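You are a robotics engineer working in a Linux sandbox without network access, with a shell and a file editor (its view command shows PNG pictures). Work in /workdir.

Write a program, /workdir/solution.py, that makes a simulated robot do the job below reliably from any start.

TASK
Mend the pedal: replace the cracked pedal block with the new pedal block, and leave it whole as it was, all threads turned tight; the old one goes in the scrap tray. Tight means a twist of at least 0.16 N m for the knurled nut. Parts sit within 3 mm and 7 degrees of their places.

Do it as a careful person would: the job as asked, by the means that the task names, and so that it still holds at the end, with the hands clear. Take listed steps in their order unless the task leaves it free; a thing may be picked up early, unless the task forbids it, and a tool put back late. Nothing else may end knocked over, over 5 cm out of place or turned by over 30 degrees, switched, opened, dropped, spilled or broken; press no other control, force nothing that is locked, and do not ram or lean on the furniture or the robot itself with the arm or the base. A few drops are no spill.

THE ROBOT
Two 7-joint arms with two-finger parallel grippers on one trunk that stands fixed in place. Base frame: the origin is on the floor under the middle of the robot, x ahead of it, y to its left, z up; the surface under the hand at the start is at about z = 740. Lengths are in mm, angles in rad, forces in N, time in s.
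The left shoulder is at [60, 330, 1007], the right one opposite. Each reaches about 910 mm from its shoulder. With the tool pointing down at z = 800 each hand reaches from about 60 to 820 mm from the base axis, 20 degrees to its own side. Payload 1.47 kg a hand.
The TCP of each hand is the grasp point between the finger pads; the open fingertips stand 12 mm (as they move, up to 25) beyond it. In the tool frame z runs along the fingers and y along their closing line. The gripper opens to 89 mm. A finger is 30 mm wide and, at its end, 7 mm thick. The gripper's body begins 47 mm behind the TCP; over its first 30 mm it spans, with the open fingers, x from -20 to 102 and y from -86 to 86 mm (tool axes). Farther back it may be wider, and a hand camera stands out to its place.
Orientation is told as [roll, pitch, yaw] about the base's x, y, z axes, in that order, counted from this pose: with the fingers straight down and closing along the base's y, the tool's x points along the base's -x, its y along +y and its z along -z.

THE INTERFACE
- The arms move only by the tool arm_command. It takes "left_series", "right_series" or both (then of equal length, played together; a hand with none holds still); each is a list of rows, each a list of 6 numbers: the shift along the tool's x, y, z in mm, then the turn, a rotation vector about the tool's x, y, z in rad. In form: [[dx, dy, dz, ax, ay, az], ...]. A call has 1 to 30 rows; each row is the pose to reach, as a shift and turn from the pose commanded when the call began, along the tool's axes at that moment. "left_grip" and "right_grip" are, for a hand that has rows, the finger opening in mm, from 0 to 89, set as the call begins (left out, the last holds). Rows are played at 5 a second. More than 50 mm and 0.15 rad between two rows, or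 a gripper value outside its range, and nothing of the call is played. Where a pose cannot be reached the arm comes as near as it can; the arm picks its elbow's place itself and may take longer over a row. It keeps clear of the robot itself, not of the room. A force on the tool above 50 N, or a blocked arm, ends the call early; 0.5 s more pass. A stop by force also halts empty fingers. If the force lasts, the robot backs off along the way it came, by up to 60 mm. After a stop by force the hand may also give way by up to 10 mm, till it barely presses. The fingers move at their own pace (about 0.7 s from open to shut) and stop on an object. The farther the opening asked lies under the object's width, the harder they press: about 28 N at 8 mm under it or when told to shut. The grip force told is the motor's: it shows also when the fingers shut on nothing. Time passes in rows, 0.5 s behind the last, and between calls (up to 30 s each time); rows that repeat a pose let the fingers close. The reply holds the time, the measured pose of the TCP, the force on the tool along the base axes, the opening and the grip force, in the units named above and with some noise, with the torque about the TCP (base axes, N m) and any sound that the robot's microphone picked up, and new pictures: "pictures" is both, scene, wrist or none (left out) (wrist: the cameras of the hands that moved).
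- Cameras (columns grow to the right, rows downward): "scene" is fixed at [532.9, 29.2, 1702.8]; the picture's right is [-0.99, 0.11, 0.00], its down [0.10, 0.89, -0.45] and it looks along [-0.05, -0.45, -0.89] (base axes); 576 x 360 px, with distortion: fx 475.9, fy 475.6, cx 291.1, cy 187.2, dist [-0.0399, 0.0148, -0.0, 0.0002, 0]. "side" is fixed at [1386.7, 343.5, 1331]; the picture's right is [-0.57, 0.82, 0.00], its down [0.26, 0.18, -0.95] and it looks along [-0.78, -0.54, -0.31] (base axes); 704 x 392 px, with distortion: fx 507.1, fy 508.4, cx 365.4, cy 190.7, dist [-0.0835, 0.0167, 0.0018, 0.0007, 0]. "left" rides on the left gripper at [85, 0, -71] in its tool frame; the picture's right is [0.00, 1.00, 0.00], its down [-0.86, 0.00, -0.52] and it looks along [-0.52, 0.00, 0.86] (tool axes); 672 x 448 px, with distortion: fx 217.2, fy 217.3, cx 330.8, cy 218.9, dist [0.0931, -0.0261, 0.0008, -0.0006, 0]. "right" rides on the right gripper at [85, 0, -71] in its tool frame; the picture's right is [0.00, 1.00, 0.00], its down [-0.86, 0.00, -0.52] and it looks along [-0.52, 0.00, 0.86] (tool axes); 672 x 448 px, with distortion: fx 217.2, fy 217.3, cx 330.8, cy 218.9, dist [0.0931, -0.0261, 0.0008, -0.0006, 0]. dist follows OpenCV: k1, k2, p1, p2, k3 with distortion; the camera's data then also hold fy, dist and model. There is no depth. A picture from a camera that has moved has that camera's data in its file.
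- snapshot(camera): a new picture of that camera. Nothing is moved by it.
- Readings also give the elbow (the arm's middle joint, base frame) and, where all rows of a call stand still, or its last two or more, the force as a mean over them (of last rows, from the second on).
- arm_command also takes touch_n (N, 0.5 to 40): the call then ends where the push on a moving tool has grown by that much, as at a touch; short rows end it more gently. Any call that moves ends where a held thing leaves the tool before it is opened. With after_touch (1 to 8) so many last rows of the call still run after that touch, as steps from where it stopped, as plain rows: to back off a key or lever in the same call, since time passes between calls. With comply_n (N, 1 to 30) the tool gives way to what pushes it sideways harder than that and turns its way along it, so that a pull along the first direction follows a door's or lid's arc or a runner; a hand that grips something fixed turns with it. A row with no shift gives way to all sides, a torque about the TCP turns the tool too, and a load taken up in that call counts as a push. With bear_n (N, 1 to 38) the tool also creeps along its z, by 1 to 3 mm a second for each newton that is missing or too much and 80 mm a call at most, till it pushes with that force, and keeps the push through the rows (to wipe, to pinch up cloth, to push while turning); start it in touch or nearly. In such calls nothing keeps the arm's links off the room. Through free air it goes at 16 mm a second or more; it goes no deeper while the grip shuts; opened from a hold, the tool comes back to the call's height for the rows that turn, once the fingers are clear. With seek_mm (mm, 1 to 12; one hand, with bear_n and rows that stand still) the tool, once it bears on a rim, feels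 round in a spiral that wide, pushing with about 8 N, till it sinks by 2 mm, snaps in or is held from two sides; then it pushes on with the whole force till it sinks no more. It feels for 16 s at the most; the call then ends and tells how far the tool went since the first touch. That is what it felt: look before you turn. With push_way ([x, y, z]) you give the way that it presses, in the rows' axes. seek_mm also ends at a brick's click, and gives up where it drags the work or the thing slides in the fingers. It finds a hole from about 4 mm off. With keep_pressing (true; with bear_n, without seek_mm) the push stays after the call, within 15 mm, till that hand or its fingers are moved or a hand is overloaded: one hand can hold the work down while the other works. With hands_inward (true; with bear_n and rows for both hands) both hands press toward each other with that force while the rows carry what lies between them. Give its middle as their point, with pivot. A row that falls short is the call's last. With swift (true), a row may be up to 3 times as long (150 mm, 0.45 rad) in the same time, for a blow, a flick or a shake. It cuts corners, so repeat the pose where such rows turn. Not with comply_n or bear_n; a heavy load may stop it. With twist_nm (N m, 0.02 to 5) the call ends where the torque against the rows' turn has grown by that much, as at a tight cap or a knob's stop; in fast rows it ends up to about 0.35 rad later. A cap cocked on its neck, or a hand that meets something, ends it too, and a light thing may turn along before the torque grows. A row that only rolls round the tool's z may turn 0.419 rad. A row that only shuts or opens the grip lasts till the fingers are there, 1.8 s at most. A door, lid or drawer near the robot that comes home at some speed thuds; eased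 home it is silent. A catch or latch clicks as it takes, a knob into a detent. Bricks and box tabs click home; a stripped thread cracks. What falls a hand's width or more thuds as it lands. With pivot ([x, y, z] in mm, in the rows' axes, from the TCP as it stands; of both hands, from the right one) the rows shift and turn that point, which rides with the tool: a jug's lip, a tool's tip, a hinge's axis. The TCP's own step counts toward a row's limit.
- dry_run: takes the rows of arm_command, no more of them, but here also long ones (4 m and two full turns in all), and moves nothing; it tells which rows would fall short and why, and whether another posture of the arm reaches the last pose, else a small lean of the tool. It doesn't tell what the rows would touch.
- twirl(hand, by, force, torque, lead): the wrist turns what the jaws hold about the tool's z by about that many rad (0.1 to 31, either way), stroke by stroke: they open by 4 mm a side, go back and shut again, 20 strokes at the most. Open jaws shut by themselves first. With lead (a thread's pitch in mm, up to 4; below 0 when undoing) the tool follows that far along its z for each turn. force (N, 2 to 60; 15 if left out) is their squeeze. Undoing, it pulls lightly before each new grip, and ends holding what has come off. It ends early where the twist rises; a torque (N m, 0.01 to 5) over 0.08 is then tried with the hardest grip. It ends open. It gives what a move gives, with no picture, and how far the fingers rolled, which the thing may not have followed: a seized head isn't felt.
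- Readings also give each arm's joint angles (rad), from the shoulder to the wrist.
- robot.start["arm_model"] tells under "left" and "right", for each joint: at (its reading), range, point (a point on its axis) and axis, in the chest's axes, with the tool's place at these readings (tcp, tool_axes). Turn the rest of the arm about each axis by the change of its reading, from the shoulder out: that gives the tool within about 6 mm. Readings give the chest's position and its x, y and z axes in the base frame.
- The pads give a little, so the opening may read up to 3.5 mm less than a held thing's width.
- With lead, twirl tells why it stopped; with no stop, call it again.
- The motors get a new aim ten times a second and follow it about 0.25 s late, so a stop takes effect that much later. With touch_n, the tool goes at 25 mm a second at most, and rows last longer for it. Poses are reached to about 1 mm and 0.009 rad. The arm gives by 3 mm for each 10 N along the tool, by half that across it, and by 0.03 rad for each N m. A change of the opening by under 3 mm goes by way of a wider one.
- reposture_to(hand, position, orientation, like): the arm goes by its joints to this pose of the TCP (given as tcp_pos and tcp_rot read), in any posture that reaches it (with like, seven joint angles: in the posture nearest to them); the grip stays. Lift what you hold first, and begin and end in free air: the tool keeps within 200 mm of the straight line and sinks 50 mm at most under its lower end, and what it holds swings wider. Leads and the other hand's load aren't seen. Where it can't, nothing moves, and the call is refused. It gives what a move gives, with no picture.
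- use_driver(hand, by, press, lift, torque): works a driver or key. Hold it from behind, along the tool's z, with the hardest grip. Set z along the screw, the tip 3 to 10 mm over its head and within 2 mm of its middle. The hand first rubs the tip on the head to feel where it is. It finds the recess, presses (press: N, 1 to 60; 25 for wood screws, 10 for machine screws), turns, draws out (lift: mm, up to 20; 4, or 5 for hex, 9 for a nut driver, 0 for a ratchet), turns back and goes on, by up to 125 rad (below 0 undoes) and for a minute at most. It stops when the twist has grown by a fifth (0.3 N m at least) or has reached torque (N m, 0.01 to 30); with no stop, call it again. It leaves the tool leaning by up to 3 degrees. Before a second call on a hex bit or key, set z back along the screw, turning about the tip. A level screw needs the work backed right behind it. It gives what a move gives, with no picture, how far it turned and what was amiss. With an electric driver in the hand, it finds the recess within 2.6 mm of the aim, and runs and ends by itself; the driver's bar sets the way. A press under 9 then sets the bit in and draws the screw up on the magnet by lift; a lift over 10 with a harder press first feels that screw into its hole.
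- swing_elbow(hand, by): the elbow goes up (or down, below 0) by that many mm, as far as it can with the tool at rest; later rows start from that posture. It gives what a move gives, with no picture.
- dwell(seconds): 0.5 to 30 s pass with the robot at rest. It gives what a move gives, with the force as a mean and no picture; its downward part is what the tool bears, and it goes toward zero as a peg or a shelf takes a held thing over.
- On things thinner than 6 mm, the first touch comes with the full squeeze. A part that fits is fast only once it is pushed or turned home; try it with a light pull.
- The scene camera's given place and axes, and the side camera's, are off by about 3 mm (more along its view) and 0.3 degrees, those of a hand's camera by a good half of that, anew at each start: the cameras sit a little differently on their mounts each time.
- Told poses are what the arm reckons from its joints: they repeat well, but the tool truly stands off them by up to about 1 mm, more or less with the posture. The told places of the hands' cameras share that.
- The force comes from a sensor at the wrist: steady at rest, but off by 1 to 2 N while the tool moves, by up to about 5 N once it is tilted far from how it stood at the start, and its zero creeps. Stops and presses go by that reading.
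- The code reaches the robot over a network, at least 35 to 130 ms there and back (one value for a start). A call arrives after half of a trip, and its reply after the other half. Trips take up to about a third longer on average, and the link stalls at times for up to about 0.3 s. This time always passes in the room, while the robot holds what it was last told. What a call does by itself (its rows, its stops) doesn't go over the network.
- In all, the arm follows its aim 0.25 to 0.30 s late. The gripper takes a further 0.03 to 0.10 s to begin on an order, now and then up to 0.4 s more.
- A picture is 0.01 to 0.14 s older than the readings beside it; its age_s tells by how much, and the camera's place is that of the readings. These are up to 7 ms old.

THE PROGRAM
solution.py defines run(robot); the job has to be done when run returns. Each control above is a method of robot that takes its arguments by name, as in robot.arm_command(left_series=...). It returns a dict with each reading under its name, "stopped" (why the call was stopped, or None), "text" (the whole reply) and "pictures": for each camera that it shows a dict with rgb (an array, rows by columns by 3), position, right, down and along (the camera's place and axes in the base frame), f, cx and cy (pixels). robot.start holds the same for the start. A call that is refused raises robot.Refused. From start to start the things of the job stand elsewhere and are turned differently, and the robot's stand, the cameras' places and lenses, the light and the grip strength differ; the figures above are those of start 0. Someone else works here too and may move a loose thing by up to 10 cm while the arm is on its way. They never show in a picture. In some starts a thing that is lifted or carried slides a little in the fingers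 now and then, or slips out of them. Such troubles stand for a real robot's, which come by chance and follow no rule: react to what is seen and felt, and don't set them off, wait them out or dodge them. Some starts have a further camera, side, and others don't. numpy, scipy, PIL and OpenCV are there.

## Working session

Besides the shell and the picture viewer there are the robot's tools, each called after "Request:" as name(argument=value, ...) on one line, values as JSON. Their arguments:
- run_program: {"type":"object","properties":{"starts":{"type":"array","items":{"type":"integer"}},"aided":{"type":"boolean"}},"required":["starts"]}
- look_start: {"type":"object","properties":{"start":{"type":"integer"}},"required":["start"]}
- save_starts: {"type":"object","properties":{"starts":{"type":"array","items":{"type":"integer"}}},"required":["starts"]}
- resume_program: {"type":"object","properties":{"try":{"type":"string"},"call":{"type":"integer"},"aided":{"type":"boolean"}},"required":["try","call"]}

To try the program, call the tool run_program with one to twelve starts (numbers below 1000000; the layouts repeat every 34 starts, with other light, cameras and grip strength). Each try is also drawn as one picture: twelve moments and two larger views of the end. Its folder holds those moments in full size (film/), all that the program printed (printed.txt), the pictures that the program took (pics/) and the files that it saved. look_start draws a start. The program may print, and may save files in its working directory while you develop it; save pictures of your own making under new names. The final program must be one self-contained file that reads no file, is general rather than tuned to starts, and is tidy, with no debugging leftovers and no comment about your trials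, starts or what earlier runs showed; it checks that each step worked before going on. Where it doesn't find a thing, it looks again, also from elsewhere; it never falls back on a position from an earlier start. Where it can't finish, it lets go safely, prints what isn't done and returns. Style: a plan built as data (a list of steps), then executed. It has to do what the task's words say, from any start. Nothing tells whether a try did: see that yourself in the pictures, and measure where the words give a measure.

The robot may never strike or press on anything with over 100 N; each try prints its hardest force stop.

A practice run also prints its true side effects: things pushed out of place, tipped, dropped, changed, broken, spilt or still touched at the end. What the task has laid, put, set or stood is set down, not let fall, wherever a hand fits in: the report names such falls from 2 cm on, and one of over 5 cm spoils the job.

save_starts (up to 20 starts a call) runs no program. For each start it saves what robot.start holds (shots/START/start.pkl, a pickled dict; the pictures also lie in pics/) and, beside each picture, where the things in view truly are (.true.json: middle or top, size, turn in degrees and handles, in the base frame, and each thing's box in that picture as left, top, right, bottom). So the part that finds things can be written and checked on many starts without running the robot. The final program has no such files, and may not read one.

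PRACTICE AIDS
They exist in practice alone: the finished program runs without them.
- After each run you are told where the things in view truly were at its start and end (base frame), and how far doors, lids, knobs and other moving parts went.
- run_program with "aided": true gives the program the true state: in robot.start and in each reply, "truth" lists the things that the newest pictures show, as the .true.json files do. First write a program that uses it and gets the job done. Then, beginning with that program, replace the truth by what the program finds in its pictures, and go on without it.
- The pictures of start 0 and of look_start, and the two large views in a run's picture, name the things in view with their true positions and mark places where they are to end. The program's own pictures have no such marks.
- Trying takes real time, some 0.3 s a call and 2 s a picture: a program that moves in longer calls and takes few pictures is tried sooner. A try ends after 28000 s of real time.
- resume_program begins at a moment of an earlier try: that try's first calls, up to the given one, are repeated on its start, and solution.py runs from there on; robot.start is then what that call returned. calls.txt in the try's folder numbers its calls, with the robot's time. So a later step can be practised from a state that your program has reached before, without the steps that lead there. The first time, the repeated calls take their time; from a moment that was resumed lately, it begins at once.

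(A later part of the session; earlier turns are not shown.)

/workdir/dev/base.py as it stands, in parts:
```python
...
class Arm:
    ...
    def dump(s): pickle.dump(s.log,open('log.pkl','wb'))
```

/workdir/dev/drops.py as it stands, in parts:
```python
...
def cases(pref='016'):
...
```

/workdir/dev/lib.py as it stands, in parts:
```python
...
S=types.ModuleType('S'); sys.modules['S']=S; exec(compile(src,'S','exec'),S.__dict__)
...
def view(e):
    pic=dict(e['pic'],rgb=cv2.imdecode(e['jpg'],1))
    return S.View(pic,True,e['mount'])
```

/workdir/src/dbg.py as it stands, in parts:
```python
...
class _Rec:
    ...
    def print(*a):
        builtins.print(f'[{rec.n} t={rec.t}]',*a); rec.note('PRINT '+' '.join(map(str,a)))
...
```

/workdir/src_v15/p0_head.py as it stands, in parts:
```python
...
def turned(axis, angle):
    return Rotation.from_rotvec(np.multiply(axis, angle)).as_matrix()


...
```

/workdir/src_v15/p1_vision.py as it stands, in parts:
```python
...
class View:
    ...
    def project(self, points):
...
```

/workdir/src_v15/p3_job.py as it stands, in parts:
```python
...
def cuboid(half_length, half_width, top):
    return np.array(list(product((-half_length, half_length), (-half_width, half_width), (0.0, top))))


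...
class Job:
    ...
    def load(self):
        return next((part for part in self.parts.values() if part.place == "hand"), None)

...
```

```bash
cd /workdir && sed -n 1,380p src/p3_job.py
```

```text
# ---------------------------------------------------------------- the parts

@dataclass(frozen=True)
class Kind:
    """The shape of a part, whose own axes have their origin in the middle of its underside."""
    pieces: tuple
    half: tuple
    height: float
    width: float
    depth: float
    turns: int
    holes: tuple
    hole_radius: float
    see: object
    sure: float


def cylinder(radius, bottom, top):
    return np.vstack([circle(height * UP, radius, 12) for height in (bottom, top)])


def cuboid(half_length, half_width, top):
    return np.array(list(product((-half_length, half_length), (-half_width, half_width), (0.0, top))))


NUT = Kind((cylinder(7.5, 0, 6), cylinder(11.2, 6, 18)), (11, 11), 18, 22.0, 10, 12,
           ((0, 0, 18),), 3.0, see_nuts, 0.4)
PLATE = Kind((cuboid(49, 14, 3), cylinder(8.6, 3, 15)), (49, 14), 15, 17.2, 10, 2,
             ((-ROD_OFFSET, 0, 3), (ROD_OFFSET, 0, 3)), 3.8, see_plates, 0.52)
BLOCK = Kind((cuboid(12, 12, 72),), (12, 12), 72, 24.0, 30, 4,
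             ((0, 0, 72),), 3.4, see_blocks, 0.7)


@dataclass(eq=False)
class Part:
    """A part, its place (pedal, table, hand, tray or lost) and its pose; in the hand, the pose is in tool axes."""
    name: str
    kind: Kind
    place: str = "lost"
    foot: np.ndarray = None
    axes: np.ndarray = None
    turned_in: float = 0.0

    def put(self, place, foot, axes):
        self.place, self.foot, self.axes = place, np.array(foot, float), axes

    @property
    def top(self):
        return self.foot + self.kind.height * self.axes[:, 2]

    @property
    def points(self):
        return self.foot + np.vstack(self.kind.pieces) @ self.axes.T

    @property
    def turn(self):
        return np.arctan2(self.axes[1, 0], self.axes[0, 0])


def prism_gap(points, centre, turn, half, top):
    """How far points lie outside a box that stands on the table."""
    local = np.abs((points - centre) @ turned(UP, turn))
    outside = np.column_stack([local[:, :2] - half, points[:, 2] - top])
    return np.linalg.norm(np.maximum(outside, 0), axis=1) + np.minimum(outside.max(1), 0)


# ---------------------------------------------------------------- the job

class Job:
    """What is known of the bench, and the skills that the plan's steps are made of."""

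    def __init__(self, robot):
        self.robot = robot
        self.arms = [Arm(robot, side) for side in ("left", "right")]
        self.centre = self.angle = self.table = self.tray = None
        self.views = []
        self.parts = {name: Part(name, kind) for name, kind in (
            ("first nut", NUT), ("second nut", NUT), ("end plate", PLATE), ("cracked block", BLOCK), ("new block", BLOCK))}

    # ---- what stands where

    @property
    def load(self):
        return next((part for part in self.parts.values() if part.place == "hand"), None)

    def level(self, point, height):
        """The point at a height over the table."""
        return at_height(point, self.centre[2] + height)

    def seat(self, name):
        """Where a part's underside belongs on the pedal."""
        side, height = {"first nut": (1, NUT_SEAT), "second nut": (-1, NUT_SEAT), "end plate": (0, PLATE_SEAT),
                        "cracked block": (-1, BLOCK_SEAT), "new block": (-1, BLOCK_SEAT)}[name]
        return self.level(self.centre + side * ROD_OFFSET * heading(self.angle), height)

    def obstacles(self, but=None):
        """Boxes round all that stands on the table: middle, turn, half sizes and the height of the top."""
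        floor = self.centre[2]
        capped = self.parts["end plate"].place == "pedal"
        boxes = [(self.centre, self.angle, (66, 46), floor + 12), (self.centre, self.angle, (50, 34), floor + 52),
                 (self.centre, self.angle, (50, 15), floor + (NUT_TOP if capped else STUD_TOP))]
        if self.tray:
            middle, turn = self.tray
            for across, (reach, run) in enumerate((TRAY_HALF, TRAY_HALF[::-1])):
                normal = turn + across * np.pi / 2
                boxes += [(middle + side * reach * heading(normal), normal, (7, run + 7), floor + TRAY_RIM)
                          for side in (-1, 1)]
        return boxes + [(part.foot, part.turn, part.kind.half, part.top[2]) for part in self.parts.values()
                        if part.place in ("table", "tray") and part is not but]

    def room(self, points):
        """The radius of free table round the places under these points."""
        gaps = [prism_gap(points, centre, turn, half, np.inf) for centre, turn, half, _ in self.obstacles()]
        return np.minimum.reduce([self.table.bare(points), *gaps])

    def clearance(self, points, but=None):
        if points[:, 2].min() < self.centre[2] + 1:
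            return 0.0
        gaps = [prism_gap(points, *box).min() for box in self.obstacles(but)]
        return min(*gaps, self.table.leaflet_gap(points).min())

    def look(self):
        """Takes a picture and notes the places of the loose things that it shows; returns those parts."""
        view = self.arm.look()
        self.note_tray(view)
        return view, self.note_parts(view)

    def note_tray(self, view):
        middle, turn, share = see_tray(view, self.centre, 330)
        moved = self.tray is None or apart(middle, self.tray[0]) > 25
        if share > 0.8 or (moved and share > 0.4):
            self.tray = middle, turn

    def note_parts(self, view):
        seen = []
        for kind in (NUT, PLATE, BLOCK):
            parts = [part for part in self.parts.values() if part.kind is kind and part.place in ("table", "lost")
                     and part.name != "cracked block"]
            if not parts:
                continue
            height = kind.holes[0][2]
            found = kind.see(view, self.level(view.origin, height), 300)
            pairs = sorted((apart(point, part.foot), k, n) for k, (point, _, _) in enumerate(found)
                           for n, part in enumerate(parts))
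            taken = set()
            for distance, k, n in pairs:
                part, (point, turn, score) = parts[n], found[k]
                expected = part.place == "table" and distance < 5
                if k in taken or part in seen or score < kind.sure * (0.55 if expected else 1):
                    continue
                if part.place == "lost" or distance < 130:
                    turn = part.turn + wrap(turn - part.turn, 2 * np.pi / kind.turns) * (kind is not NUT)
                    part.put("table", self.level(point, 0), turned(UP, turn))
                    taken.add(k)
                    seen.append(part)
        return seen

    # ---- moving about

    def go(self, position, rotation, **options):
        if not self.arm.move(position, rotation, **options):
            self.check_load()
            raise Setback(f"the arm was stopped: {self.arm.stopped}")

    def travel_height(self):
        load = self.load
        hang = max(FINGER_TIP, -(self.arm.rotation @ load.foot)[2]) if load else FINGER_TIP
        return self.centre[2] + NUT_TOP + 18 + hang

    def rise(self):
        arm, height = self.arm, self.travel_height()
        if arm.position[2] < height - 8:
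            self.go(at_height(arm.aim, height), arm.aim_rotation, step=20)

    def travel(self, point, rotation, grip=None, height=0.0):
        """Rises, and goes to hover over a point."""
        arm = self.arm
        self.rise()
        goal = at_height(point, max(self.travel_height(), self.centre[2] + height))
        swept = hand_points(arm.width)
        while goal[2] < self.centre[2] + 260 and min(
                self.table.leaflet_gap(at_height(place, goal[2]) + swept @ pointing_down(yaw).T).min()
                for place in (goal, arm.position) for yaw in np.arange(8) * np.pi / 4) < 10:
            goal[2] += 20
        if goal[2] > arm.position[2] + 15 and apart(goal, arm.position) > 5:
            self.go(at_height(arm.aim, goal[2]), arm.aim_rotation)
        if not arm.sweep(goal, rotation, grip):
            self.check_load()
            raise Setback(f"the arm was stopped: {arm.stopped}")
        self.check_load()

    def lower(self, position, rotation, guarded=25.0):
        """Goes down to a pose, the last stretch feeling its way."""
        self.go(at_height(position, min(self.arm.aim[2], position[2] + guarded)), rotation, step=11)
        if guarded:
            self.go(position, rotation, step=5, touch_n=6)

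    def feel_down(self, position, rotation, step=1.5, force=3.0):
        """Goes on down toward a pose; tells whether something was met."""
        met = not self.arm.move(position, rotation, step=step, touch_n=force)
        self.check_load()
        return met

    def handiest(self, point, yaw, turns, toward=0.0):
        """Of the yaws that are alike to a part, the one that brings the wrist nearest to an angle."""
        return min(yaw + np.arange(turns) * 2 * np.pi / turns,
                   key=lambda choice: abs(wrap(choice - self.arm.easy_yaw(point)) - toward))

    def hover_to_see(self, point, height=220.0):
        yaw = self.arm.easy_yaw(point)
        self.travel(point + 40 * heading(yaw), pointing_down(yaw), height=height)
        return self.look()

    # ---- holding things

    def has_hold(self, kind):
        return -3.0 < self.arm.width - kind.width < 2.0

    def check_load(self):
        part, arm = self.load, self.arm
        if part and not self.has_hold(part.kind):
            seat = self.seat(part.name)
            if apart(arm.position, seat) < 6:
                part.put("pedal", seat, turned(UP, self.angle))
            else:
                part.put("lost", self.level(arm.position, 0), turned(UP, 0))
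            raise Setback(f"the {part.name} has left the fingers")

    def take_hold(self, part):
        """Notes how the part sits between the fingers, which have centred it."""
        arm = self.arm
        if not self.has_hold(part.kind):
            arm.grip(part.kind.width + 14)
            part.put("lost", self.level(part.foot, 0), turned(UP, 0))
            raise Setback(f"the fingers missed the {part.name}")
        if part.place == "table":
            view = arm.look()
            found = [find_bore(view, part.foot + part.axes @ hole, part.kind.hole_radius, 5) for hole in part.kind.holes]
            if min(contrast for _, contrast in found) > 0.25:
                holes_seen = np.array([point for point, _ in found])
                part.foot = at_height(holes_seen.mean(0), part.foot[2])
                if len(found) == 2:
                    part.axes = turned(UP, np.arctan2(*(holes_seen[1] - holes_seen[0])[1::-1]))
        if part.kind is BLOCK:
            yaw = yaw_of(arm.rotation)
            part.axes = turned(UP, yaw + np.round((part.turn - yaw) / (np.pi / 2)) * np.pi / 2)
        part.put("hand", (part.foot - arm.position) @ arm.rotation * [1, 0, 1], arm.rotation.T @ part.axes)

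    def pose_for(self, part, foot, yaw):
        """The tool's pose, at a yaw, that has the held part upright with its underside at foot."""
        upright = part.axes.T
        rotation = turned(UP, yaw - yaw_of(upright)) @ upright
        return foot - rotation @ part.foot, rotation

    def yaw_to_fit(self, part):
        """The tool's yaw that has the held part in line with the pedal."""
        return self.handiest(self.seat(part.name), self.angle + yaw_of(part.axes.T) * (part.kind is PLATE), 2)

    def let_go(self, part, place, opening=None):
        arm = self.arm
        foot, axes = arm.position + arm.rotation @ part.foot, arm.rotation @ part.axes
        part.put(place, self.level(foot, 0) if place == "table" else foot, turned(UP, np.arctan2(axes[1, 0], axes[0, 0])))
        arm.grip(opening or part.kind.width + 13)
        self.go(arm.aim + (part.kind.depth + 8) * UP, arm.aim_rotation, step=10)

    def grip_pose(self, part, yaw, lean=0.0, depth=None):
        rotation = pointing_down(yaw, lean)
        depth = (depth or part.kind.depth) - 10 * abs(np.sin(lean))
        return part.top - depth * UP - FINGER_TIP * rotation[:, 2], rotation

    def best_grip(self, part):
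        """The grip in reach that best keeps clear of the other things; leaned or shallow only where needed."""
        kind, choices = part.kind, []
        hand = hand_points(kind.width + 14)
        depths = (kind.depth, 20, 12) if kind is BLOCK else (kind.depth,)
        for yaw in part.turn + np.pi / 2 * (kind is PLATE) + np.arange(kind.turns) * 2 * np.pi / kind.turns:
            twist = wrap(yaw - self.arm.easy_yaw(part.foot))
            for lean, depth in product((0, -0.15, 0.15, -0.3, 0.3, -0.45, 0.45), depths):
                position, rotation = self.grip_pose(part, yaw, lean, depth)
                if abs(twist) < 2.5 and self.arm.slack(position, rotation) > 6:
                    gap = self.clearance(position + hand @ rotation.T, part)
                    awkward = 45 + 60 * abs(lean) + kind.depth - depth if lean or depth < kind.depth else 0
                    if gap > 3:
                        choices.append((400 / min(gap, 40) + 5 * twist ** 2 + awkward, yaw, lean, depth))
        if not choices:
            raise Setback(f"the hand has no way to the {part.name}")
        return min(choices)[1:]

    def search(self, part):
        """Looks for a part where it was last, then from places all round."""
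        middle = part.foot.copy()
        out = heading(self.arm.bearing(middle))
        side = np.cross(UP, out)
        for point in (middle, middle - 90 * out + 90 * side, middle - 90 * out - 90 * side, self.centre):
            if part in self.hover_to_see(point)[1]:
                return
            part.place = "lost"
        raise Setback(f"the {part.name} is nowhere to be seen")

    def pick_up(self, part):
        """Takes a part from the table; tells whether it is held straight and deep."""
        opening = part.kind.width + 14
        if part.place == "lost":
            self.search(part)
        for _ in range(4):
            yaw, lean, depth = self.best_grip(part)
            planned = part.foot.copy()
            position, rotation = self.grip_pose(part, yaw, lean, depth)
            self.travel(position, rotation, opening)
            for hover in (None, depth + 25):
                if hover:
                    self.lower(position + hover * UP, rotation, 0)
                turn = part.turn
                if part not in self.look()[1]:
                    self.search(part)
                    break
                if apart(part.foot, planned) > 8 or abs(part.turn - turn) > 0.2:
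                    break
                yaw += part.turn - turn
                position, rotation = self.grip_pose(part, yaw, lean, depth)
            else:
                self.lower(position, rotation, depth + 25)
                self.arm.grip(0)
                self.take_hold(part)
                self.go(position + 20 * UP, rotation, step=7)
                return not lean and depth == part.kind.depth
        raise Setback(f"the {part.name} doesn't keep its place")

    def free_spot(self, part):
        """A bare place near the pedal, and the tool's yaw, to put the held part down and take it again."""
        arm, choices = self.arm, []
        spots = grid(self.centre, 240, 12).reshape(-1, 3)
        spots = spots[np.linalg.norm(spots - self.centre, axis=1) < 240 - part.kind.half[0]]
        room = self.room(spots)
        reach = np.array([arm.slack(at_height(spot, self.travel_height()), pointing_down(0)) for spot in spots])
        costs = (0.15 * np.linalg.norm(spots - self.centre, axis=1) + 2 * np.maximum(part.kind.half[0] + 40 - room, 0)
                 + np.maximum(20 - reach, 0))
        hand = hand_points(part.kind.width + 14)
        for k in sorted(np.flatnonzero(room > part.kind.half[1] + 14), key=costs.take):
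            for twist in np.arange(-1.5, 1.6, 0.5):
                yaw = arm.easy_yaw(spots[k]) + twist
                position, rotation = self.pose_for(part, spots[k], yaw)
                margin = self.room(position + part.points @ rotation.T).min()
                if margin > 10 and arm.slack(position, rotation) > 6:
                    poses = [(position, rotation), (at_height(spots[k], position[2]), pointing_down(yaw))]
                    gap = min(self.clearance(place + hand @ axes.T) for place, axes in poses)
                    if gap > 8:
                        choices.append((costs[k] + 600 / min(gap, 40) + 300 / min(margin, 30) + 3 * twist ** 2, k, yaw))
            if len(choices) > 120:
                break
        if not choices:
            raise Setback(f"there is no room for the {part.name}")
        _, k, yaw = min(choices)
        return spots[k], yaw

    def set_down(self, part, foot, yaw, place):
        position, rotation = self.pose_for(part, foot, yaw)
        self.lower(position + 16 * UP, rotation, 0)
        if not self.feel_down(position - 8 * UP, rotation, 2.5):
            self.table.rule_out(foot)
            raise Setback(f"nothing is felt under the {part.name}")
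        self.let_go(part, place)

    def set_aside(self, part):
        spot, yaw = self.free_spot(part)
        self.travel(*self.pose_for(part, spot, yaw))
        self.look()
        self.set_down(part, spot, yaw, "table")

    def fetch(self, part):
        """Ends with the part straight in the hand, after taking a new grip at a free place if need be."""
        for _ in range(3):
            if part.place == "hand":
                self.set_aside(part)
            if self.pick_up(part):
                return
        raise Setback(f"the {part.name} can't be gripped straight")
```

```bash
cd /workdir && sed -n 380,740p src/p3_job.py
```

```text
        raise Setback(f"the {part.name} can't be gripped straight")

    def put_by(self, part):
        """Ends with the part standing on the table."""
        if part.place == "hand":
            self.set_aside(part)

    def bring_over_seat(self, part, yaw, height):
        """Holds the part at a height over its seat."""
        foot = self.level(self.seat(part.name), height)
        self.travel(*self.pose_for(part, foot, yaw))
        self.arm.look()
        self.lower(*self.pose_for(part, foot, yaw), 0)

    def touch_cap(self):
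        """The height of the end plate's cap, as the fingertips feel it."""
        rotation = pointing_down(self.handiest(self.centre, self.angle, 2))
        cap = self.level(self.centre, CAP_TOP + FINGER_TIP)
        self.travel(cap, rotation, 10)
        self.lower(cap + 14 * UP, rotation, 0)
        self.feel_down(cap + 5 * UP, rotation, 4.0) or self.feel_down(cap - 8 * UP, rotation, 1.0)
        felt = self.arm.position[2] - FINGER_TIP if self.arm.stopped else -np.inf
        self.rise()
        return felt

    # ---- steps: finding things

    def use(self, arm):
        """Works with this arm from here on, with the other one out of its way."""
        for other in self.arms:
            if other is not arm:
                other.move(at_height(other.shoulder + [220, 0, 0], TABLE + 420), other.rotation)
                arm.reading = other.reading
        self.arm = arm

    def find_pedal(self):
        views = [View(picture, name in ("left", "right")) for name, picture in self.robot.start["pictures"].items()]
        for lookout in ((450, 400), (450, -400), (550, 50), None):
            for centre, _, _ in pedal_candidates(views, np.array([450, 0, 0]), 750, 2.5):
                arm = min(self.arms, key=lambda choice: apart(choice.shoulder, centre))
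                if 250 < apart(arm.shoulder, centre) < 760:
                    view = self.look_from_above(arm, centre)
                    bores = see_pedal(view, at_height(centre, TABLE + NUT_TOP), 110)
                    if bores is not None:
                        self.centre = at_height(bores.mean(0), TABLE)
                        self.angle = np.arctan2(*(bores[1] - bores[0])[1::-1])
                        self.views = [view]
                        self.table = TableMap(self.views, self.centre)
                        return
            if lookout:
                arm = min(self.arms, key=lambda choice: apart(choice.shoulder, lookout))
                views = [self.look_from_above(arm, lookout, 380),
                         View(self.robot.snapshot(camera="scene")["pictures"]["scene"])]
        raise Setback("the pedal is nowhere to be seen")

    def look_from_above(self, arm, point, height=300):
        self.use(arm)
        if not arm.sweep(at_height(point, TABLE + height), pointing_down(arm.easy_yaw(point))):
            raise Setback(f"the arm was stopped: {arm.stopped}")
        return arm.look()

    def measure_pedal(self):
        """Sees the pedal from several sides, which also shows how the camera sits, and feels its height."""
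        arm, sightings, shades = self.arm, [], []
        yaws = sorted((wrap(self.angle + k * np.pi / 2 - arm.easy_yaw(self.centre)) for k in range(4)), key=abs)[:3]
        for twist in sorted(yaws):
            self.travel(self.centre, pointing_down(arm.easy_yaw(self.centre) + twist), 60, NUT_TOP + 52)
            view = arm.look()
            self.views.append(view)
            bores = see_pedal(view, self.level(self.centre, NUT_TOP), 60)
            if bores is not None:
                sightings.append((view, bores[np.argsort(bores @ heading(self.angle))]))
        if len(sightings) < 2:
            raise Setback("the nuts don't show from two sides")
        floor = self.touch_cap() - CAP_TOP
        if abs(floor - self.centre[2]) > 6:
            raise Setback("the pedal's cap isn't felt where it should be")
        middle, self.angle, arm.mount_error, misfit = fit_pedal(sightings, self.centre, self.angle, floor + NUT_TOP)
        self.centre = at_height(middle, floor)
        if misfit > 2.5:
            raise Setback("the views of the pedal disagree")
        for view in self.views:
            view.correct(arm.mount_error)

    def find_cracked_block(self):
        """Turns the pedal's direction so that it points away from the darker block."""
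        along = heading(self.angle)
        across = np.cross(UP, along)
        view = max(self.views[1:], key=lambda choice: abs((choice.origin - self.centre) @ across))
        face = self.level(self.centre + 12 * np.sign((view.origin - self.centre) @ across) * across, 85)
        patch = grid(face, 7, 1, np.column_stack([along, 3 * UP]))
        ahead, behind = (np.median(view.sample(patch + side * ROD_OFFSET * along)[..., LIGHT]) for side in (1, -1))
        if abs(ahead - behind) < 0.15:
            raise Setback("neither block looks cracked")
        self.angle += np.pi * (ahead < behind)
        for name in ("first nut", "second nut", "end plate", "cracked block"):
            self.parts[name].put("pedal", self.seat(name), turned(UP, self.angle))
            self.parts[name].turned_in = THREAD

    def survey_table(self):
        """Maps the bare table, and finds the new block and the tray."""
        self.table = TableMap(self.views, self.centre)
        block = self.parts["new block"]
        block.put("lost", self.centre, np.eye(3))
        for view in self.views[::-1]:
            self.note_tray(view)
            self.note_parts(view)
        if block.place == "lost":
            self.search(block)
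        self.search_tray(anew=False)

    def search_tray(self, anew=True):
        if anew:
            self.tray = None
        for angle in np.arange(4) * np.pi / 2:
            if self.tray:
                return
            self.hover_to_see(self.centre + 120 * heading(self.angle + np.pi + angle), 280)
        if not self.tray:
            raise Setback("the scrap tray is nowhere to be seen")

    # ---- steps: the nuts

    def over_nut(self, nut, tips):
        """The tool's position over a nut's stud with the fingertips at a height."""
        return self.level(self.seat(nut.name), tips + FINGER_TIP)

    def reach_round_nut(self, nut, offset):
        """Brings the open fingers down round a seated nut, across the pedal but for offset, clear of the cap."""
        rotation = pointing_down(self.handiest(self.seat(nut.name), self.angle, 2) + offset)
        position = self.over_nut(nut, NUT_TOP - 11.5)
        self.travel(position, rotation, 31)
        self.lower(position, rotation, 20)

    def stroke(self, nut, sense, grip, rewind=True, **options):
        """Rolls the open fingers back, just above the cap, then turns the nut through the wrist's range."""
        arm = self.arm
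        if rewind:
            position, _ = arm.within_reach(self.over_nut(nut, CAP_TOP + 2 - 0.4 * sense), pointing_down(0))
            centred = arm.row_to(position, arm.aim_rotation)
            if not arm.roll(-sense * WRIST_RANGE - arm.twist, before=[STILL, centred], grip=30):
                raise Setback(f"the fingers caught: {arm.stopped}")
        twist = arm.twist
        arm.roll(sense * WRIST_RANGE - twist, 0.41 if rewind else 0.3, 1.0, [STILL], grip=grip, **options)
        if arm.width < NUT.width - 3:
            nut.put("lost", self.level(arm.position, 0), np.eye(3))
            raise Setback(f"the {nut.name} isn't between the fingers")
        nut.turned_in -= arm.twist - twist
        return abs(arm.twist - twist)

    def comes_away(self, lift):
        """Pulls lightly at the held nut; tells whether it follows."""
        arm = self.arm
        return arm.move(arm.aim + lift * UP, arm.aim_rotation, step=1.5, touch_n=3.5) and self.has_hold(NUT)

    def unscrew(self, nut):
        """Ends with the nut in the hand, above its stud."""
        arm = self.arm
        self.reach_round_nut(nut, -0.6)
        arm.grip(0)
        arm.roll(1.2, step=0.2)
        while nut.turned_in > -THREAD:
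            self.stroke(nut, 1, 12)
            hold = arm.position
            if nut.turned_in < 8 and self.comes_away(9):
                nut.turned_in = 0.0
                return nut.put("hand", [0, 0, hold[2] - self.centre[2] - STUD_TOP + 1.5], FINGERS_DOWN)
        raise Setback(f"the {nut.name} doesn't come off")

    def take_off_nut(self, name):
        nut = self.parts[name]
        if nut.place == "pedal":
            self.unscrew(nut)
        self.put_by(nut)

    def start_thread(self, nut):
        """Sets the held nut on its stud and turns it till a light pull doesn't lift it."""
        arm, seat = self.arm, self.seat(nut.name)
        yaw = arm.easy_yaw(seat) + 2.0
        self.bring_over_seat(nut, yaw, STUD_TOP + 10)
        if not self.feel_down(*self.pose_for(nut, self.level(seat, NUT_SEAT + 1), yaw), 1.2):
            raise Setback(f"the {nut.name} doesn't meet its stud")
        arm.move(arm.aim - UP, arm.aim_rotation, hold=1)
        self.stroke(nut, -1, None, rewind=False, twist_nm=0.12)
        if self.comes_away(5):
            nut.turned_in = 0.0
            raise Setback(f"the {nut.name}'s thread hasn't caught")
        self.check_load()
        nut.put("pedal", seat, np.eye(3))

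    def put_on_nut(self, name):
        nut, arm = self.parts[name], self.arm
        if nut.place == "pedal" and nut.turned_in < 3:
            self.unscrew(nut)
        if nut.place == "pedal":
            self.reach_round_nut(nut, 0.0)
        else:
            self.fetch(nut)
            self.start_thread(nut)
        for _ in range(16):
            if self.stroke(nut, -1, 18, twist_nm=0.07) < 1.3 and arm.stopped:
                break
        arm.grip(31)
        if not 0.6 * THREAD < nut.turned_in < 2 * THREAD:
            nut.turned_in = 0.0
            raise Setback(f"the {name} doesn't come down on the plate")

    def tighten(self, name):
        nut = self.parts[name]
        for torque in (0.22, 0.22, 0.22, 0.2, 0.19, 0.19):
            self.reach_round_nut(nut, 0.65)
            self.arm.twirl(1.3, torque)
            tight = "rose to the torque" in str(self.arm.stopped)
            self.arm.grip(32)
            if tight:
                return
        raise Setback(f"the {name} doesn't get tight")

    # ---- steps: the plate and the blocks

    def lift_off(self, part):
        """Draws a part up off the pedal's rods."""
        arm, opening = self.arm, part.kind.width + 11
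        position, rotation = self.grip_pose(part, self.handiest(part.foot, self.angle + np.pi / 2 * (part.kind is PLATE), 2))
        self.travel(position, rotation, opening)
        self.lower(position, rotation, part.kind.depth + 14)
        arm.grip(0)
        self.take_hold(part)
        rise = self.centre[2] + STUD_TOP + 6 - (position + rotation @ part.foot)[2]
        if not arm.move(position + rise * UP, rotation, step=4, touch_n=10) or not self.has_hold(part.kind):
            self.feel_down(position, rotation, 4.0, 6.0)
            part.put("pedal", self.seat(part.name), turned(UP, self.angle))
            arm.grip(opening)
            raise Setback(f"the {part.name} doesn't come off the rods")

    def take_off_plate(self, name):
        plate = self.parts[name]
        if plate.place == "pedal":
            self.lift_off(plate)
        self.put_by(plate)

    def scrap(self, name):
        block, arm = self.parts[name], self.arm
        if block.place == "pedal":
            self.lift_off(block)
        if block.place != "hand":
            raise Setback("lost the cracked block")
        hand = hand_points(38)
        for _ in range(4):
            middle = self.level(self.tray[0], TRAY_FLOOR)

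            def cost(twist):
                position, rotation = self.pose_for(block, middle, arm.easy_yaw(middle) + twist)
                return 600 / np.clip(self.clearance(position + hand @ rotation.T), 0.1, 40) + 3 * twist ** 2

            yaw = arm.easy_yaw(middle) + min(np.arange(-2.0, 2.1, 0.25), key=cost)
            position, rotation = self.pose_for(block, middle, yaw)
            self.travel(position, rotation)
            self.look()
            if apart(self.tray[0], middle) < 12:
                self.lower(position + 45 * UP, rotation, 0)
                self.look()
            if apart(self.tray[0], middle) < 12:
                return self.set_down(block, middle, yaw, "tray")
        raise Setback("the scrap tray doesn't keep its place")

    def slide_on(self, part):
        """Threads the held part onto the rods and lowers it to its seat, feeling round wherever it catches."""
        arm, seat = self.arm, self.seat(part.name)
        yaw = self.yaw_to_fit(part)
        _, rotation = self.pose_for(part, seat, yaw)

        def to_go():
            return (arm.position + arm.rotation @ part.foot)[2] - seat[2]

        self.bring_over_seat(part, yaw, STUD_TOP + 10)
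        entered = self.centre[2] + STUD_TOP - 7 - seat[2]
        for goal, step, force in ((entered, 1.5, 3.0), (10, 3.5, 5.0), (10, 3.5, 7.0), (-7, 1.5, 5.0), (-7, 1.5, 5.0)):
            if to_go() > goal + 2 and self.feel_down(arm.aim + (goal - to_go()) * UP, rotation, step, force):
                if to_go() < 4:
                    self.let_go(part, "pedal", part.kind.width + 11)
                    return part.put("pedal", seat, turned(UP, self.angle))
                arm.command([STILL] * 2, bear_n=6, seek_mm=5)
                self.check_load()
        raise Setback(f"the {part.name} doesn't go down on the rods")

    def put_on(self, name):
        part = self.parts[name]
        if part.place == "pedal":
            self.lift_off(part)
        else:
            self.fetch(part)
        self.slide_on(part)
        if part.kind is PLATE and abs(self.touch_cap() - self.centre[2] - CAP_TOP) > 2.5:
            raise Setback("the end plate doesn't lie on the blocks")

    def check_and_withdraw(self):
        self.travel(self.centre, pointing_down(self.handiest(self.centre, self.angle + np.pi / 2, 2)), 60, 210)
        view, _ = self.look()
        bores = see_pedal(view, self.level(self.centre, NUT_TOP), 60)
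        if bores is None or apart(bores.mean(0), self.centre) > 2:
            raise Setback("the nuts don't sit as they did")

    def leave_safely(self):
        """Puts down what the hand holds, and lifts the hand clear."""
        if self.load:
            self.set_aside(self.load)
        elif self.table:
            self.arm.grip(max(self.arm.width, 31))
        if self.table:
            self.rise()


# ---------------------------------------------------------------- the plan

PLAN = [
    ("find the pedal", Job.find_pedal),
    ("measure the pedal", Job.measure_pedal),
    ("tell which block is cracked", Job.find_cracked_block),
    ("find the new block, the tray and room on the table", Job.survey_table),
    ("take off the first nut", Job.take_off_nut, "first nut"),
    ("take off the second nut", Job.take_off_nut, "second nut"),
    ("take off the end plate", Job.take_off_plate, "end plate"),
    ("put the cracked block in the scrap tray", Job.scrap, "cracked block"),
    ("put on the new block", Job.put_on, "new block"),
    ("put on the end plate", Job.put_on, "end plate"),
    ("screw on the second nut", Job.put_on_nut, "second nut"),
    ("screw on the first nut", Job.put_on_nut, "first nut"),
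    ("tighten the first nut", Job.tighten, "first nut"),
    ("tighten the second nut", Job.tighten, "second nut"),
    ("check the pedal and lift the hand clear", Job.check_and_withdraw),
]
ATTEMPTS = 4


def attempt(job, what, skill, *arguments):
    """Runs a step until it has worked; tells whether it has."""
    for _ in range(ATTEMPTS):
        try:
            skill(job, *arguments)
            return True
        except (Setback, job.robot.Refused) as trouble:
            print(f"{what}: {trouble}")
    return False


def run(robot):
    job = Job(robot)
    for number, step in enumerate(PLAN):
        if not attempt(job, *step):
            attempt(job, "let go safely", Job.leave_safely)
            print("Not done:", "; ".join(what for what, *_ in PLAN[number:]))
            return
    print("The pedal is mended, and the cracked block is in the scrap tray.")
```

```bash
cd /workdir && cat dev/fit.py && cat dev/drops.py && cat dev/drop1.py && cat dev/lib.py dev/show.py
```

```text
import sys,time; sys.path.insert(0,'/workdir/dev')
from drops import *
from S import *
X,Y=np.eye(3)[:2]
def ramp(value, zero, span): return np.clip((value-zero)/span,-1,1)
def brassy(colour):
    light,red,yellow=np.moveaxis(colour,-1,0)
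    glare=(light>0.3)&(red<-0.15)
    return ramp(yellow-1.5*red,0.17,0.1)*np.clip(light+2.2,0,1)*~glare
def creamy(colour):
    light,red,yellow=np.moveaxis(colour,-1,0)
    return np.minimum.reduce([ramp(-red-0.5*yellow,0.15,0.08),ramp(red,-0.36,0.08),ramp(light,-1.0,0.3),ramp(-yellow,0.06,0.06)])
def steely(colour):
    light,red,yellow=np.moveaxis(colour,-1,0)
    return np.minimum.reduce([ramp(-red-yellow,0.27,0.12),ramp(red,-0.38,0.08),ramp(light,-1.3,0.3)])
def dingy(colour):
    light=colour[...,LIGHT]
    around=(cv2.medianBlur(np.uint8(np.clip(light*50+150,0,255)),81)-150.0)/50
    brown=ramp(colour[...,RED],-0.14,0.05)
    return np.minimum(np.maximum(ramp(around-light,0.12,0.2), np.where(ndimage.uniform_filter(blueness(colour),61)>0.35,1,-1)),brown)

class Silhouettes:
    def __init__(self, views, tint, screens):
        self.views=[]
        for view in views:
            evidence=np.float32(tint(view.layers))
            for corners in screens:
                pixels=view.project(corners)
                if pixels.min()>-100:
                    cv2.fillConvexPoly(evidence,cv2.convexHull(np.int32(pixels)),0)
            self.views.append((view,evidence))
    def blobs(self, points, step, radius):
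        score=0
        for view,evidence in self.views:
            pixels=np.float32(view.project(points))
            plan=cv2.remap(evidence,pixels[...,0],pixels[...,1],cv2.INTER_LINEAR)
            score=score+ring_mean(plan,0,radius,step)-0.7*ring_mean(plan,radius+6,radius+20,step)
        return score/len(self.views)
    def match(self, pieces):
        total=0
        for view,evidence in self.views:
            outlines=[view.project(piece) for piece in pieces]
            low=np.floor(np.vstack(outlines).min(0))-5
            size=np.int32(np.vstack(outlines).max(0)-low)+6
            if low.min()<-90 or size.max()>300: continue
            inside=np.zeros(size[::-1],np.uint8)
            for outline in outlines:
                cv2.fillConvexPoly(inside,cv2.convexHull(np.int32((outline-low)*16)),255,cv2.LINE_AA,4)
            inside=cv2.erode(inside,np.ones((1,1)))
            rim=cv2.dilate(inside,np.ones((3,3)),iterations=3)-inside
            seen=cv2.warpAffine(evidence,np.float32([[1,0,-low[0]],[0,1,-low[1]]]),tuple(size))
            total+=np.average(seen,weights=inside)-np.average(seen,weights=rim)
        return total/len(self.views)
    def darkness(self, centre, axes, radius):
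        total=0
        for view,_ in self.views:
            sight=view.origin-centre
            if sight@axes[:,2]>0.3*np.linalg.norm(sight):
                ring=circle(np.zeros(3),1,8)@axes.T
                core,rim=view.sample(centre+np.array([0.5*radius*ring,(radius+2.5)*ring]))[...,LIGHT]
                total+=np.clip(np.median(rim)-core.mean(),0,0.8)
        return total/len(self.views)

LIES={'nut':[np.eye(3),turned(Y,-np.pi/2),turned(Y,np.pi)],'plate':[np.eye(3),turned(X,2.11),turned(Y,np.pi)],'block':[np.eye(3),turned(Y,-np.pi/2)]}
def fit(sil,kind,lies,spots,support,keep=6):
    middle=kind.height/2*UP
    pieces=[p-middle for p in kind.pieces]; allp=np.vstack(pieces)
    size=np.linalg.norm(allp,axis=1).max()
    def pose(x,lie):
        axes=turned(UP,x[3]/size)@turned([x[4],x[5],0],1/size)@lie
        centre=at_height(x,support(x)+abs(x[2])-(allp@axes[2]).min())
        return centre,axes
    def score(x,lie):
        centre,axes=pose(x,lie)
        rise=centre[2]-support(x)+(allp@lie[2]).min()
        s=sil.match([centre+p@axes.T for p in pieces])-0.04*np.sqrt(abs(rise))
        if kind is NUT:
            for side in (1,-1):
                s+=0.4*sil.darkness(centre+side*axes@middle,axes*[1,1,side],kind.hole_radius)
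        return s
    def climb(x,lie):
        best=score(x,lie)
        for step in (6,3,1.5,0.7):
            for _ in range(8):
                before=best
                for move in np.vstack([np.eye(6),-np.eye(6)])*step:
                    s=score(x+move,lie)
                    if s>best: best,x=s,x+move
                if best==before: break
        return best,*pose(x,lie)
    results=[]
    for lie in lies:
        starts=[np.array([*spot[:2],0,a*size,0,0]) for spot in spots for a in np.arange(12)*np.pi/6]
        starts.sort(key=lambda x:-score(x,lie))
        results.append(max((climb(x,lie) for x in starts[:keep]),key=lambda r:r[0]))
    return results
def box(centre,turn,half,top):
    return at_height(centre,740)+cuboid(*half,top-740)@turned(UP,turn).T
if __name__=='__main__':
    C=pickle.load(open('/tmp/cases.pkl','rb')); rows=[]
    np.set_printoptions(precision=1,suppress=True,linewidth=200)
    for c in C:
        if sys.argv[1] not in c['name'] or len(c['far'])<3: continue
        kind,lies,tint={'nut':(NUT,LIES['nut'],brassy),'plate':(PLATE,LIES['plate'],steely),'new':(BLOCK,LIES['block'],creamy),'cracked':(BLOCK,LIES['block'],dingy)}[sys.argv[1]]
        e=c['far'][0]; pc,pa=e['centre'],e['angle']
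        screens=[box(pc,pa,(47,17),883),box(pc,pa,(30,34),792)]
        for k,(place,foot,axes) in e['parts'].items():
            if k!=c['name'] and place in('table','tray'):
                kd=NUT if 'nut' in k else PLATE if 'plate' in k else BLOCK
                screens.append(box(foot,np.arctan2(axes[1,0],axes[0,0]),kd.half,740+kd.height))
        def support(x):
            l=np.abs((at_height(x,0)-pc)@turned(UP,pa))
            return pc[2]+12*(l[0]<66 and l[1]<46)
        t0=time.time()
        sil=Silhouettes([view(e) for e in c['far']],tint,screens)
        pts=grid(at_height(c['drop'],pc[2]+14),300,3); sc=sil.blobs(pts,3,9)
        spots=[pts[k] for k in peaks(sc,9,6,0.1)]
        if not spots: print(c['run'],c['n'],'no spots'); continue
        r=fit(sil,kind,lies,spots,support,3); s,cen,ax=max(r,key=lambda r:r[0])
        t1=time.time()
        out=f"{c['run'][-3:]} {c['n']} tilt {c['tilt']} z {c['centre'][2]} | far s={s:.2f} err={cen-c['centre']} {t1-t0:.1f}s"
        if c['near']:
            sil=Silhouettes([view(e) for e in c['near']],tint,screens)
            r=fit(sil,kind,lies,[cen if apart(cen,c['centre'])<25 else c['centre']],support,3); s,cen,ax=max(r,key=lambda r:r[0])
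            out+=f" | near {[round(float(x[0]),2) for x in r]} err={cen-c['centre']} tilt={np.degrees(np.arccos(ax[2,2].clip(-1,1))):.0f} {time.time()-t1:.1f}s"
            ims=[]
            for v,ev in sil.views:
                im=np.ascontiguousarray(v.picture['rgb'][...,::-1]); p=v.project(c['centre']); hs=(25 if kind is NUT else 70)*v.picture['f']/((c['centre']-v.origin)@v.axes[2]); k=116/2/hs
                M=np.float32([[k,0,58-p[0]*k],[0,k,58-p[1]*k]])
                a=cv2.warpAffine(im,M,(116,116),flags=cv2.INTER_CUBIC); b=cv2.cvtColor(cv2.warpAffine(np.uint8(ev*127+127),M,(116,116)),8)
                for pc_ in kind.pieces:
                    q=v.project(cen+(pc_-kind.height/2*UP)@ax.T)*k+M[:,2]
                    cv2.polylines(b,[cv2.convexHull(np.int32(q*16))],True,(0,0,255),1,cv2.LINE_AA,4)
                ims+=[a,b]
            while len(ims)<6: ims.append(ims[0]*0)
            row=np.hstack(ims); cv2.putText(row,f"{c['run'][-3:]} {c['n']} {c['tilt']}",(2,12),0,0.4,(0,255,0),1); rows.append(row)
        print(out,flush=True)
    rows=rows[:16] if kind is not NUT else rows[::2][:16]
    while len(rows)%2: rows.append(rows[0]*0)
    cv2.imwrite(f'/tmp/v_{sys.argv[1]}.png',np.vstack([np.hstack(rows[k:k+2]) for k in range(0,len(rows),2)]))
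import sys,re,glob,os; sys.path.insert(0,'/workdir/dev')
from lib import *
TRUE_NAME={'first nut':'knurled nut','second nut':'knurled nut','end plate':'pedal end plate','cracked block':'cracked pedal block','new block':'pedal block'}
def cases(pref='016'):
    out=[]
    for d in sorted(glob.glob(f'/workdir/runs/{pref}_*')):
        run=os.path.basename(d); L=log(run)
        for l in open(d+'/printed.txt'):
            m=re.match(r"\[(\d+) t=[\d.]+\] DROP ([a-z ]+) \[([^\]]*)\] \(\[([^\]]*)\], (\d+), ([-\d.]+)",l)
            if not m: continue
            n=int(m[1]); c=np.array(m[4].split(','),float)
            if c[2]<700: continue
            far=[e for e in L if e['n']<=n and 'look_round' in e['tag']][-3:]
            near=[]
            for e in L:
                if e['n']>n:
                    if 'look_round' in e['tag'] and len(near)<3: near.append(e)
                    else: break
            out.append(dict(run=run,n=n,name=m[2],drop=np.array(m[3].split(),float),centre=c,tilt=int(m[5]),yaw=float(m[6]),far=far,near=near))
    return out
def crop(e,c,half,size=150):
    v=view(e); im=v.picture['rgb'][...,::-1]; p=v.project(c)
    s=half*v.picture['f']/((c-v.origin)@v.axes[2])
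    M=np.float32([[size/2/s,0,size/2-p[0]*size/2/s],[0,size/2/s,size/2-p[1]*size/2/s]])
    return cv2.warpAffine(np.ascontiguousarray(im),M,(size,size),flags=cv2.INTER_CUBIC)
if __name__=='__main__':
    C=cases(); pickle.dump(C,open('/tmp/cases.pkl','wb')); print(len(C))
    sel=[c for c in C if 'nut' in c['name'] and c['tilt']>5]
    rows=[]
    for c in sel:
        ims=[crop(e,c['centre'],25,116) for e in c['near']]
        while len(ims)<3: ims.append(ims[0]*0)
        r=np.hstack(ims); cv2.putText(r,f"{c['run'][-3:]} {c['n']} {c['tilt']}",(2,12),0,0.4,(0,255,0),1); rows.append(r)
    while len(rows)%4: rows.append(rows[0]*0)
    cv2.imwrite('/tmp/v.png',np.vstack([np.hstack(rows[k:k+4]) for k in range(0,len(rows),4)]))


# ======== development only: deliberate drops, to gather pictures ========
TRUE_NAME={'first nut':'knurled nut','second nut':'knurled nut','end plate':'pedal end plate','cracked block':'cracked pedal block','new block':'pedal block'}
def look_round(job, point, height, close=False):
    arm=job.arm
    for twist in (-1.9,0,1.9):
        rot=pointing_down(arm.easy_yaw(point)+twist)
        try:
            job.travel(point,rot,60,height)
            if close:
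                hand=hand_points(60)
                for h in np.arange(70,190,15):
                    p=job.level(point,h)
                    if job.clearance(p+hand@rot.T)>15:
                        job.lower(p,rot,0); break
            arm.look()
        except Setback as e: print('look',e)
def true_of(job,name,known):
    rec=job.robot
    for e in rec.pics[::-1][:3]:
        T=[t for t in e['truth'] if t['name']==TRUE_NAME[name] and all(np.linalg.norm(np.array(t['centre'])-k)>8 for k in known)]
        if T: return T[0]
def drop_test(job,name):
    part=job.parts[name]; arm=job.arm
    rng=np.random.default_rng(int(job.centre[0]*100)+len(name)+ord(name[0]))
    if part.kind is NUT: job.unscrew(part)
    elif name=='new block': job.pick_up(part)
    else: job.lift_off(part)
    for rep in range(3):
        known=[job.level(job.seat('first nut'),134),job.level(job.seat('second nut'),134),job.level(job.seat('first nut'),86)]
        known+=[p.true for p in job.parts.values() if p is not part and hasattr(p,'true')]
        job.rise()
        if rep==0 and name!='new block': goal=job.tray[0] if name=='cracked block' else job.free_spot(part)[0]
        else: goal=job.centre
        p=at_height(arm.position+rng.uniform(0.1,1.0 if rep==0 else 0.6)*(goal-arm.position),job.travel_height())
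        if rep and job.room(p[None])[0]>25: p[2]-=rng.uniform(0,70)
        rot=turned(heading(rng.uniform(0,6.3)),rng.uniform(0.03,0.25))@arm.aim_rotation
        arm.move(p,rot)
        v=heading(rng.uniform(0,6.3))*rng.uniform(0,40)
        arm.move(p+v,rot,step=10,grip=part.kind.width+4)
        part.put('lost',job.level(p,0),np.eye(3))
        look_round(job,part.foot,220)
        t=true_of(job,name,known)
        print('DROP',name,np.round(p),t and (t['centre'],t['tilt'],t['yaw'],t['foot_top_z'],'d=%.0f'%apart(t['centre'],p),'rel',np.round((np.array(t['centre'])-job.centre)@turned(UP,job.angle))))
        part.place='gone'
        if not t or t['centre'][2]<700: return
        part.true=np.array(t['centre'])
        part.put('table',job.level(part.true,0),turned(UP,np.radians(t['yaw'])))
        look_round(job,job.level(part.true,0),0,True)
        if t['tilt']>5 and t['tilt']<175 or t['foot_top_z'][0]>742 or name=='cracked block' or rep==2 or (t['tilt']>5 and part.kind is PLATE):
            part.place='tray'; return
        try: job.pick_up(part)
        except Setback as e:
            print('pick',e); part.place='tray'; return
PLAN[4:]=[('drop',drop_test,n) for n in ('first nut','second nut','end plate','cracked block','new block')]
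ATTEMPTS=1
_attempt=attempt
def attempt(job,what,*a):
    if what!='drop': return any(_attempt(job,what,*a) for _ in range(3))
    _attempt(job,what,*a); return True
import pickle,cv2,numpy as np,sys
sys.path.insert(0,'/workdir')
import importlib.util
src=''.join(open(f'/workdir/src/{f}').read() for f in ('p0_head.py','p1_vision.py','p2_arm.py','p3_job.py'))
import types
S=types.ModuleType('S'); sys.modules['S']=S; exec(compile(src,'S','exec'),S.__dict__)
def log(run): return pickle.load(open(f'/workdir/runs/{run}/log.pkl','rb'))
def view(e):
    pic=dict(e['pic'],rgb=cv2.imdecode(e['jpg'],1))
    return S.View(pic,True,e['mount'])
import pickle,sys,cv2,numpy as np
# usage: show.py run idx[,idx] [crop x0 y0 x1 y1] [scale]
L=pickle.load(open(f'runs/{sys.argv[1]}/log.pkl','rb'))
ims=[]
for i in map(int,sys.argv[2].split(',')):
    im=cv2.imdecode(L[i]['jpg'],1)[...,::-1]
    if len(sys.argv)>3:
        x0,y0,x1,y1=map(int,sys.argv[3:7]); sc=float(sys.argv[7])
        im=cv2.resize(im[y0:y1,x0:x1],None,fx=sc,fy=sc,interpolation=cv2.INTER_CUBIC)
    im=np.ascontiguousarray(im); cv2.putText(im,f"{i} {L[i]['tag'][-30:]}",(3,14),0,0.45,(0,255,0),1)
    ims.append(im)
n=max(1,min(len(ims),1400//ims[0].shape[1]))
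while len(ims)%n: ims.append(ims[0]*0)
cv2.imwrite('/tmp/v.png',np.vstack([np.hstack(ims[k:k+n]) for k in range(0,len(ims),n)]))
```

View /workdir/start0/pics/000_scene.png

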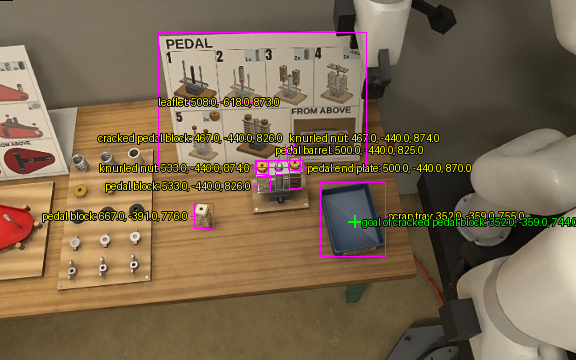

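```bash
cd /workdir && python - <<'E'
import sys; sys.path.insert(0,'dev')
from drops import *
C=pickle.load(open('/tmp/cases.pkl','rb')) if os.path.exists('/tmp/cases.pkl') else cases()
pickle.dump(C,open('/tmp/cases.pkl','wb'))
ims=[]
for c in [c for c in C if 'cracked' in c['name']][:4]:
    e=c['far'][1]; v=view(e); pc,pa=e['centre'],e['angle']
    im=np.ascontiguousarray(v.picture['rgb'][...,::-1]); p=v.project(pc+[0,0,50]); k=2.2
    M=np.float32([[k,0,170-p[0]*k],[0,k,170-p[1]*k]])
    im=cv2.warpAffine(im,M,(340,340),flags=cv2.INTER_CUBIC)
    for half,top,col in (((66,46),12,(0,255,0)),((50,34),52,(0,0,255)),((50,15),133,(255,0,0))):
        q=v.project(pc+S.cuboid(*half,top)@S.turned(S.UP,pa).T)*k+M[:,2]
        cv2.polylines(im,[cv2.convexHull(np.int32(q))],True,col,1)
    ims.append(im)
cv2.imwrite('/tmp/v.png',np.hstack(ims))
for c in C:
    if 'cracked' in c['name']: print(c['run'],c['centre'],c['tilt'],c['yaw'],len(c['far']),len(c['near']))
E
```

```text
016_start117 [536. 447. 752.] 90 -57.0 3 3
016_start118 [490. -50. 756.] 90 -124.0 3 3
016_start119 [647.  56. 752.] 90 102.0 3 3
016_start120 [681.  95. 752.] 90 -48.0 3 3
016_start122 [501. 159. 752.] 90 -68.0 3 3
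016_start124 [449. 359. 775.] 60 -123.0 3 3
016_start127 [396.  51. 756.] 90 94.0 3 3
016_start128 [377.  44. 770.] 65 -166.0 3 3
016_start131 [358.  29. 771.] 64 -163.0 3 3
```

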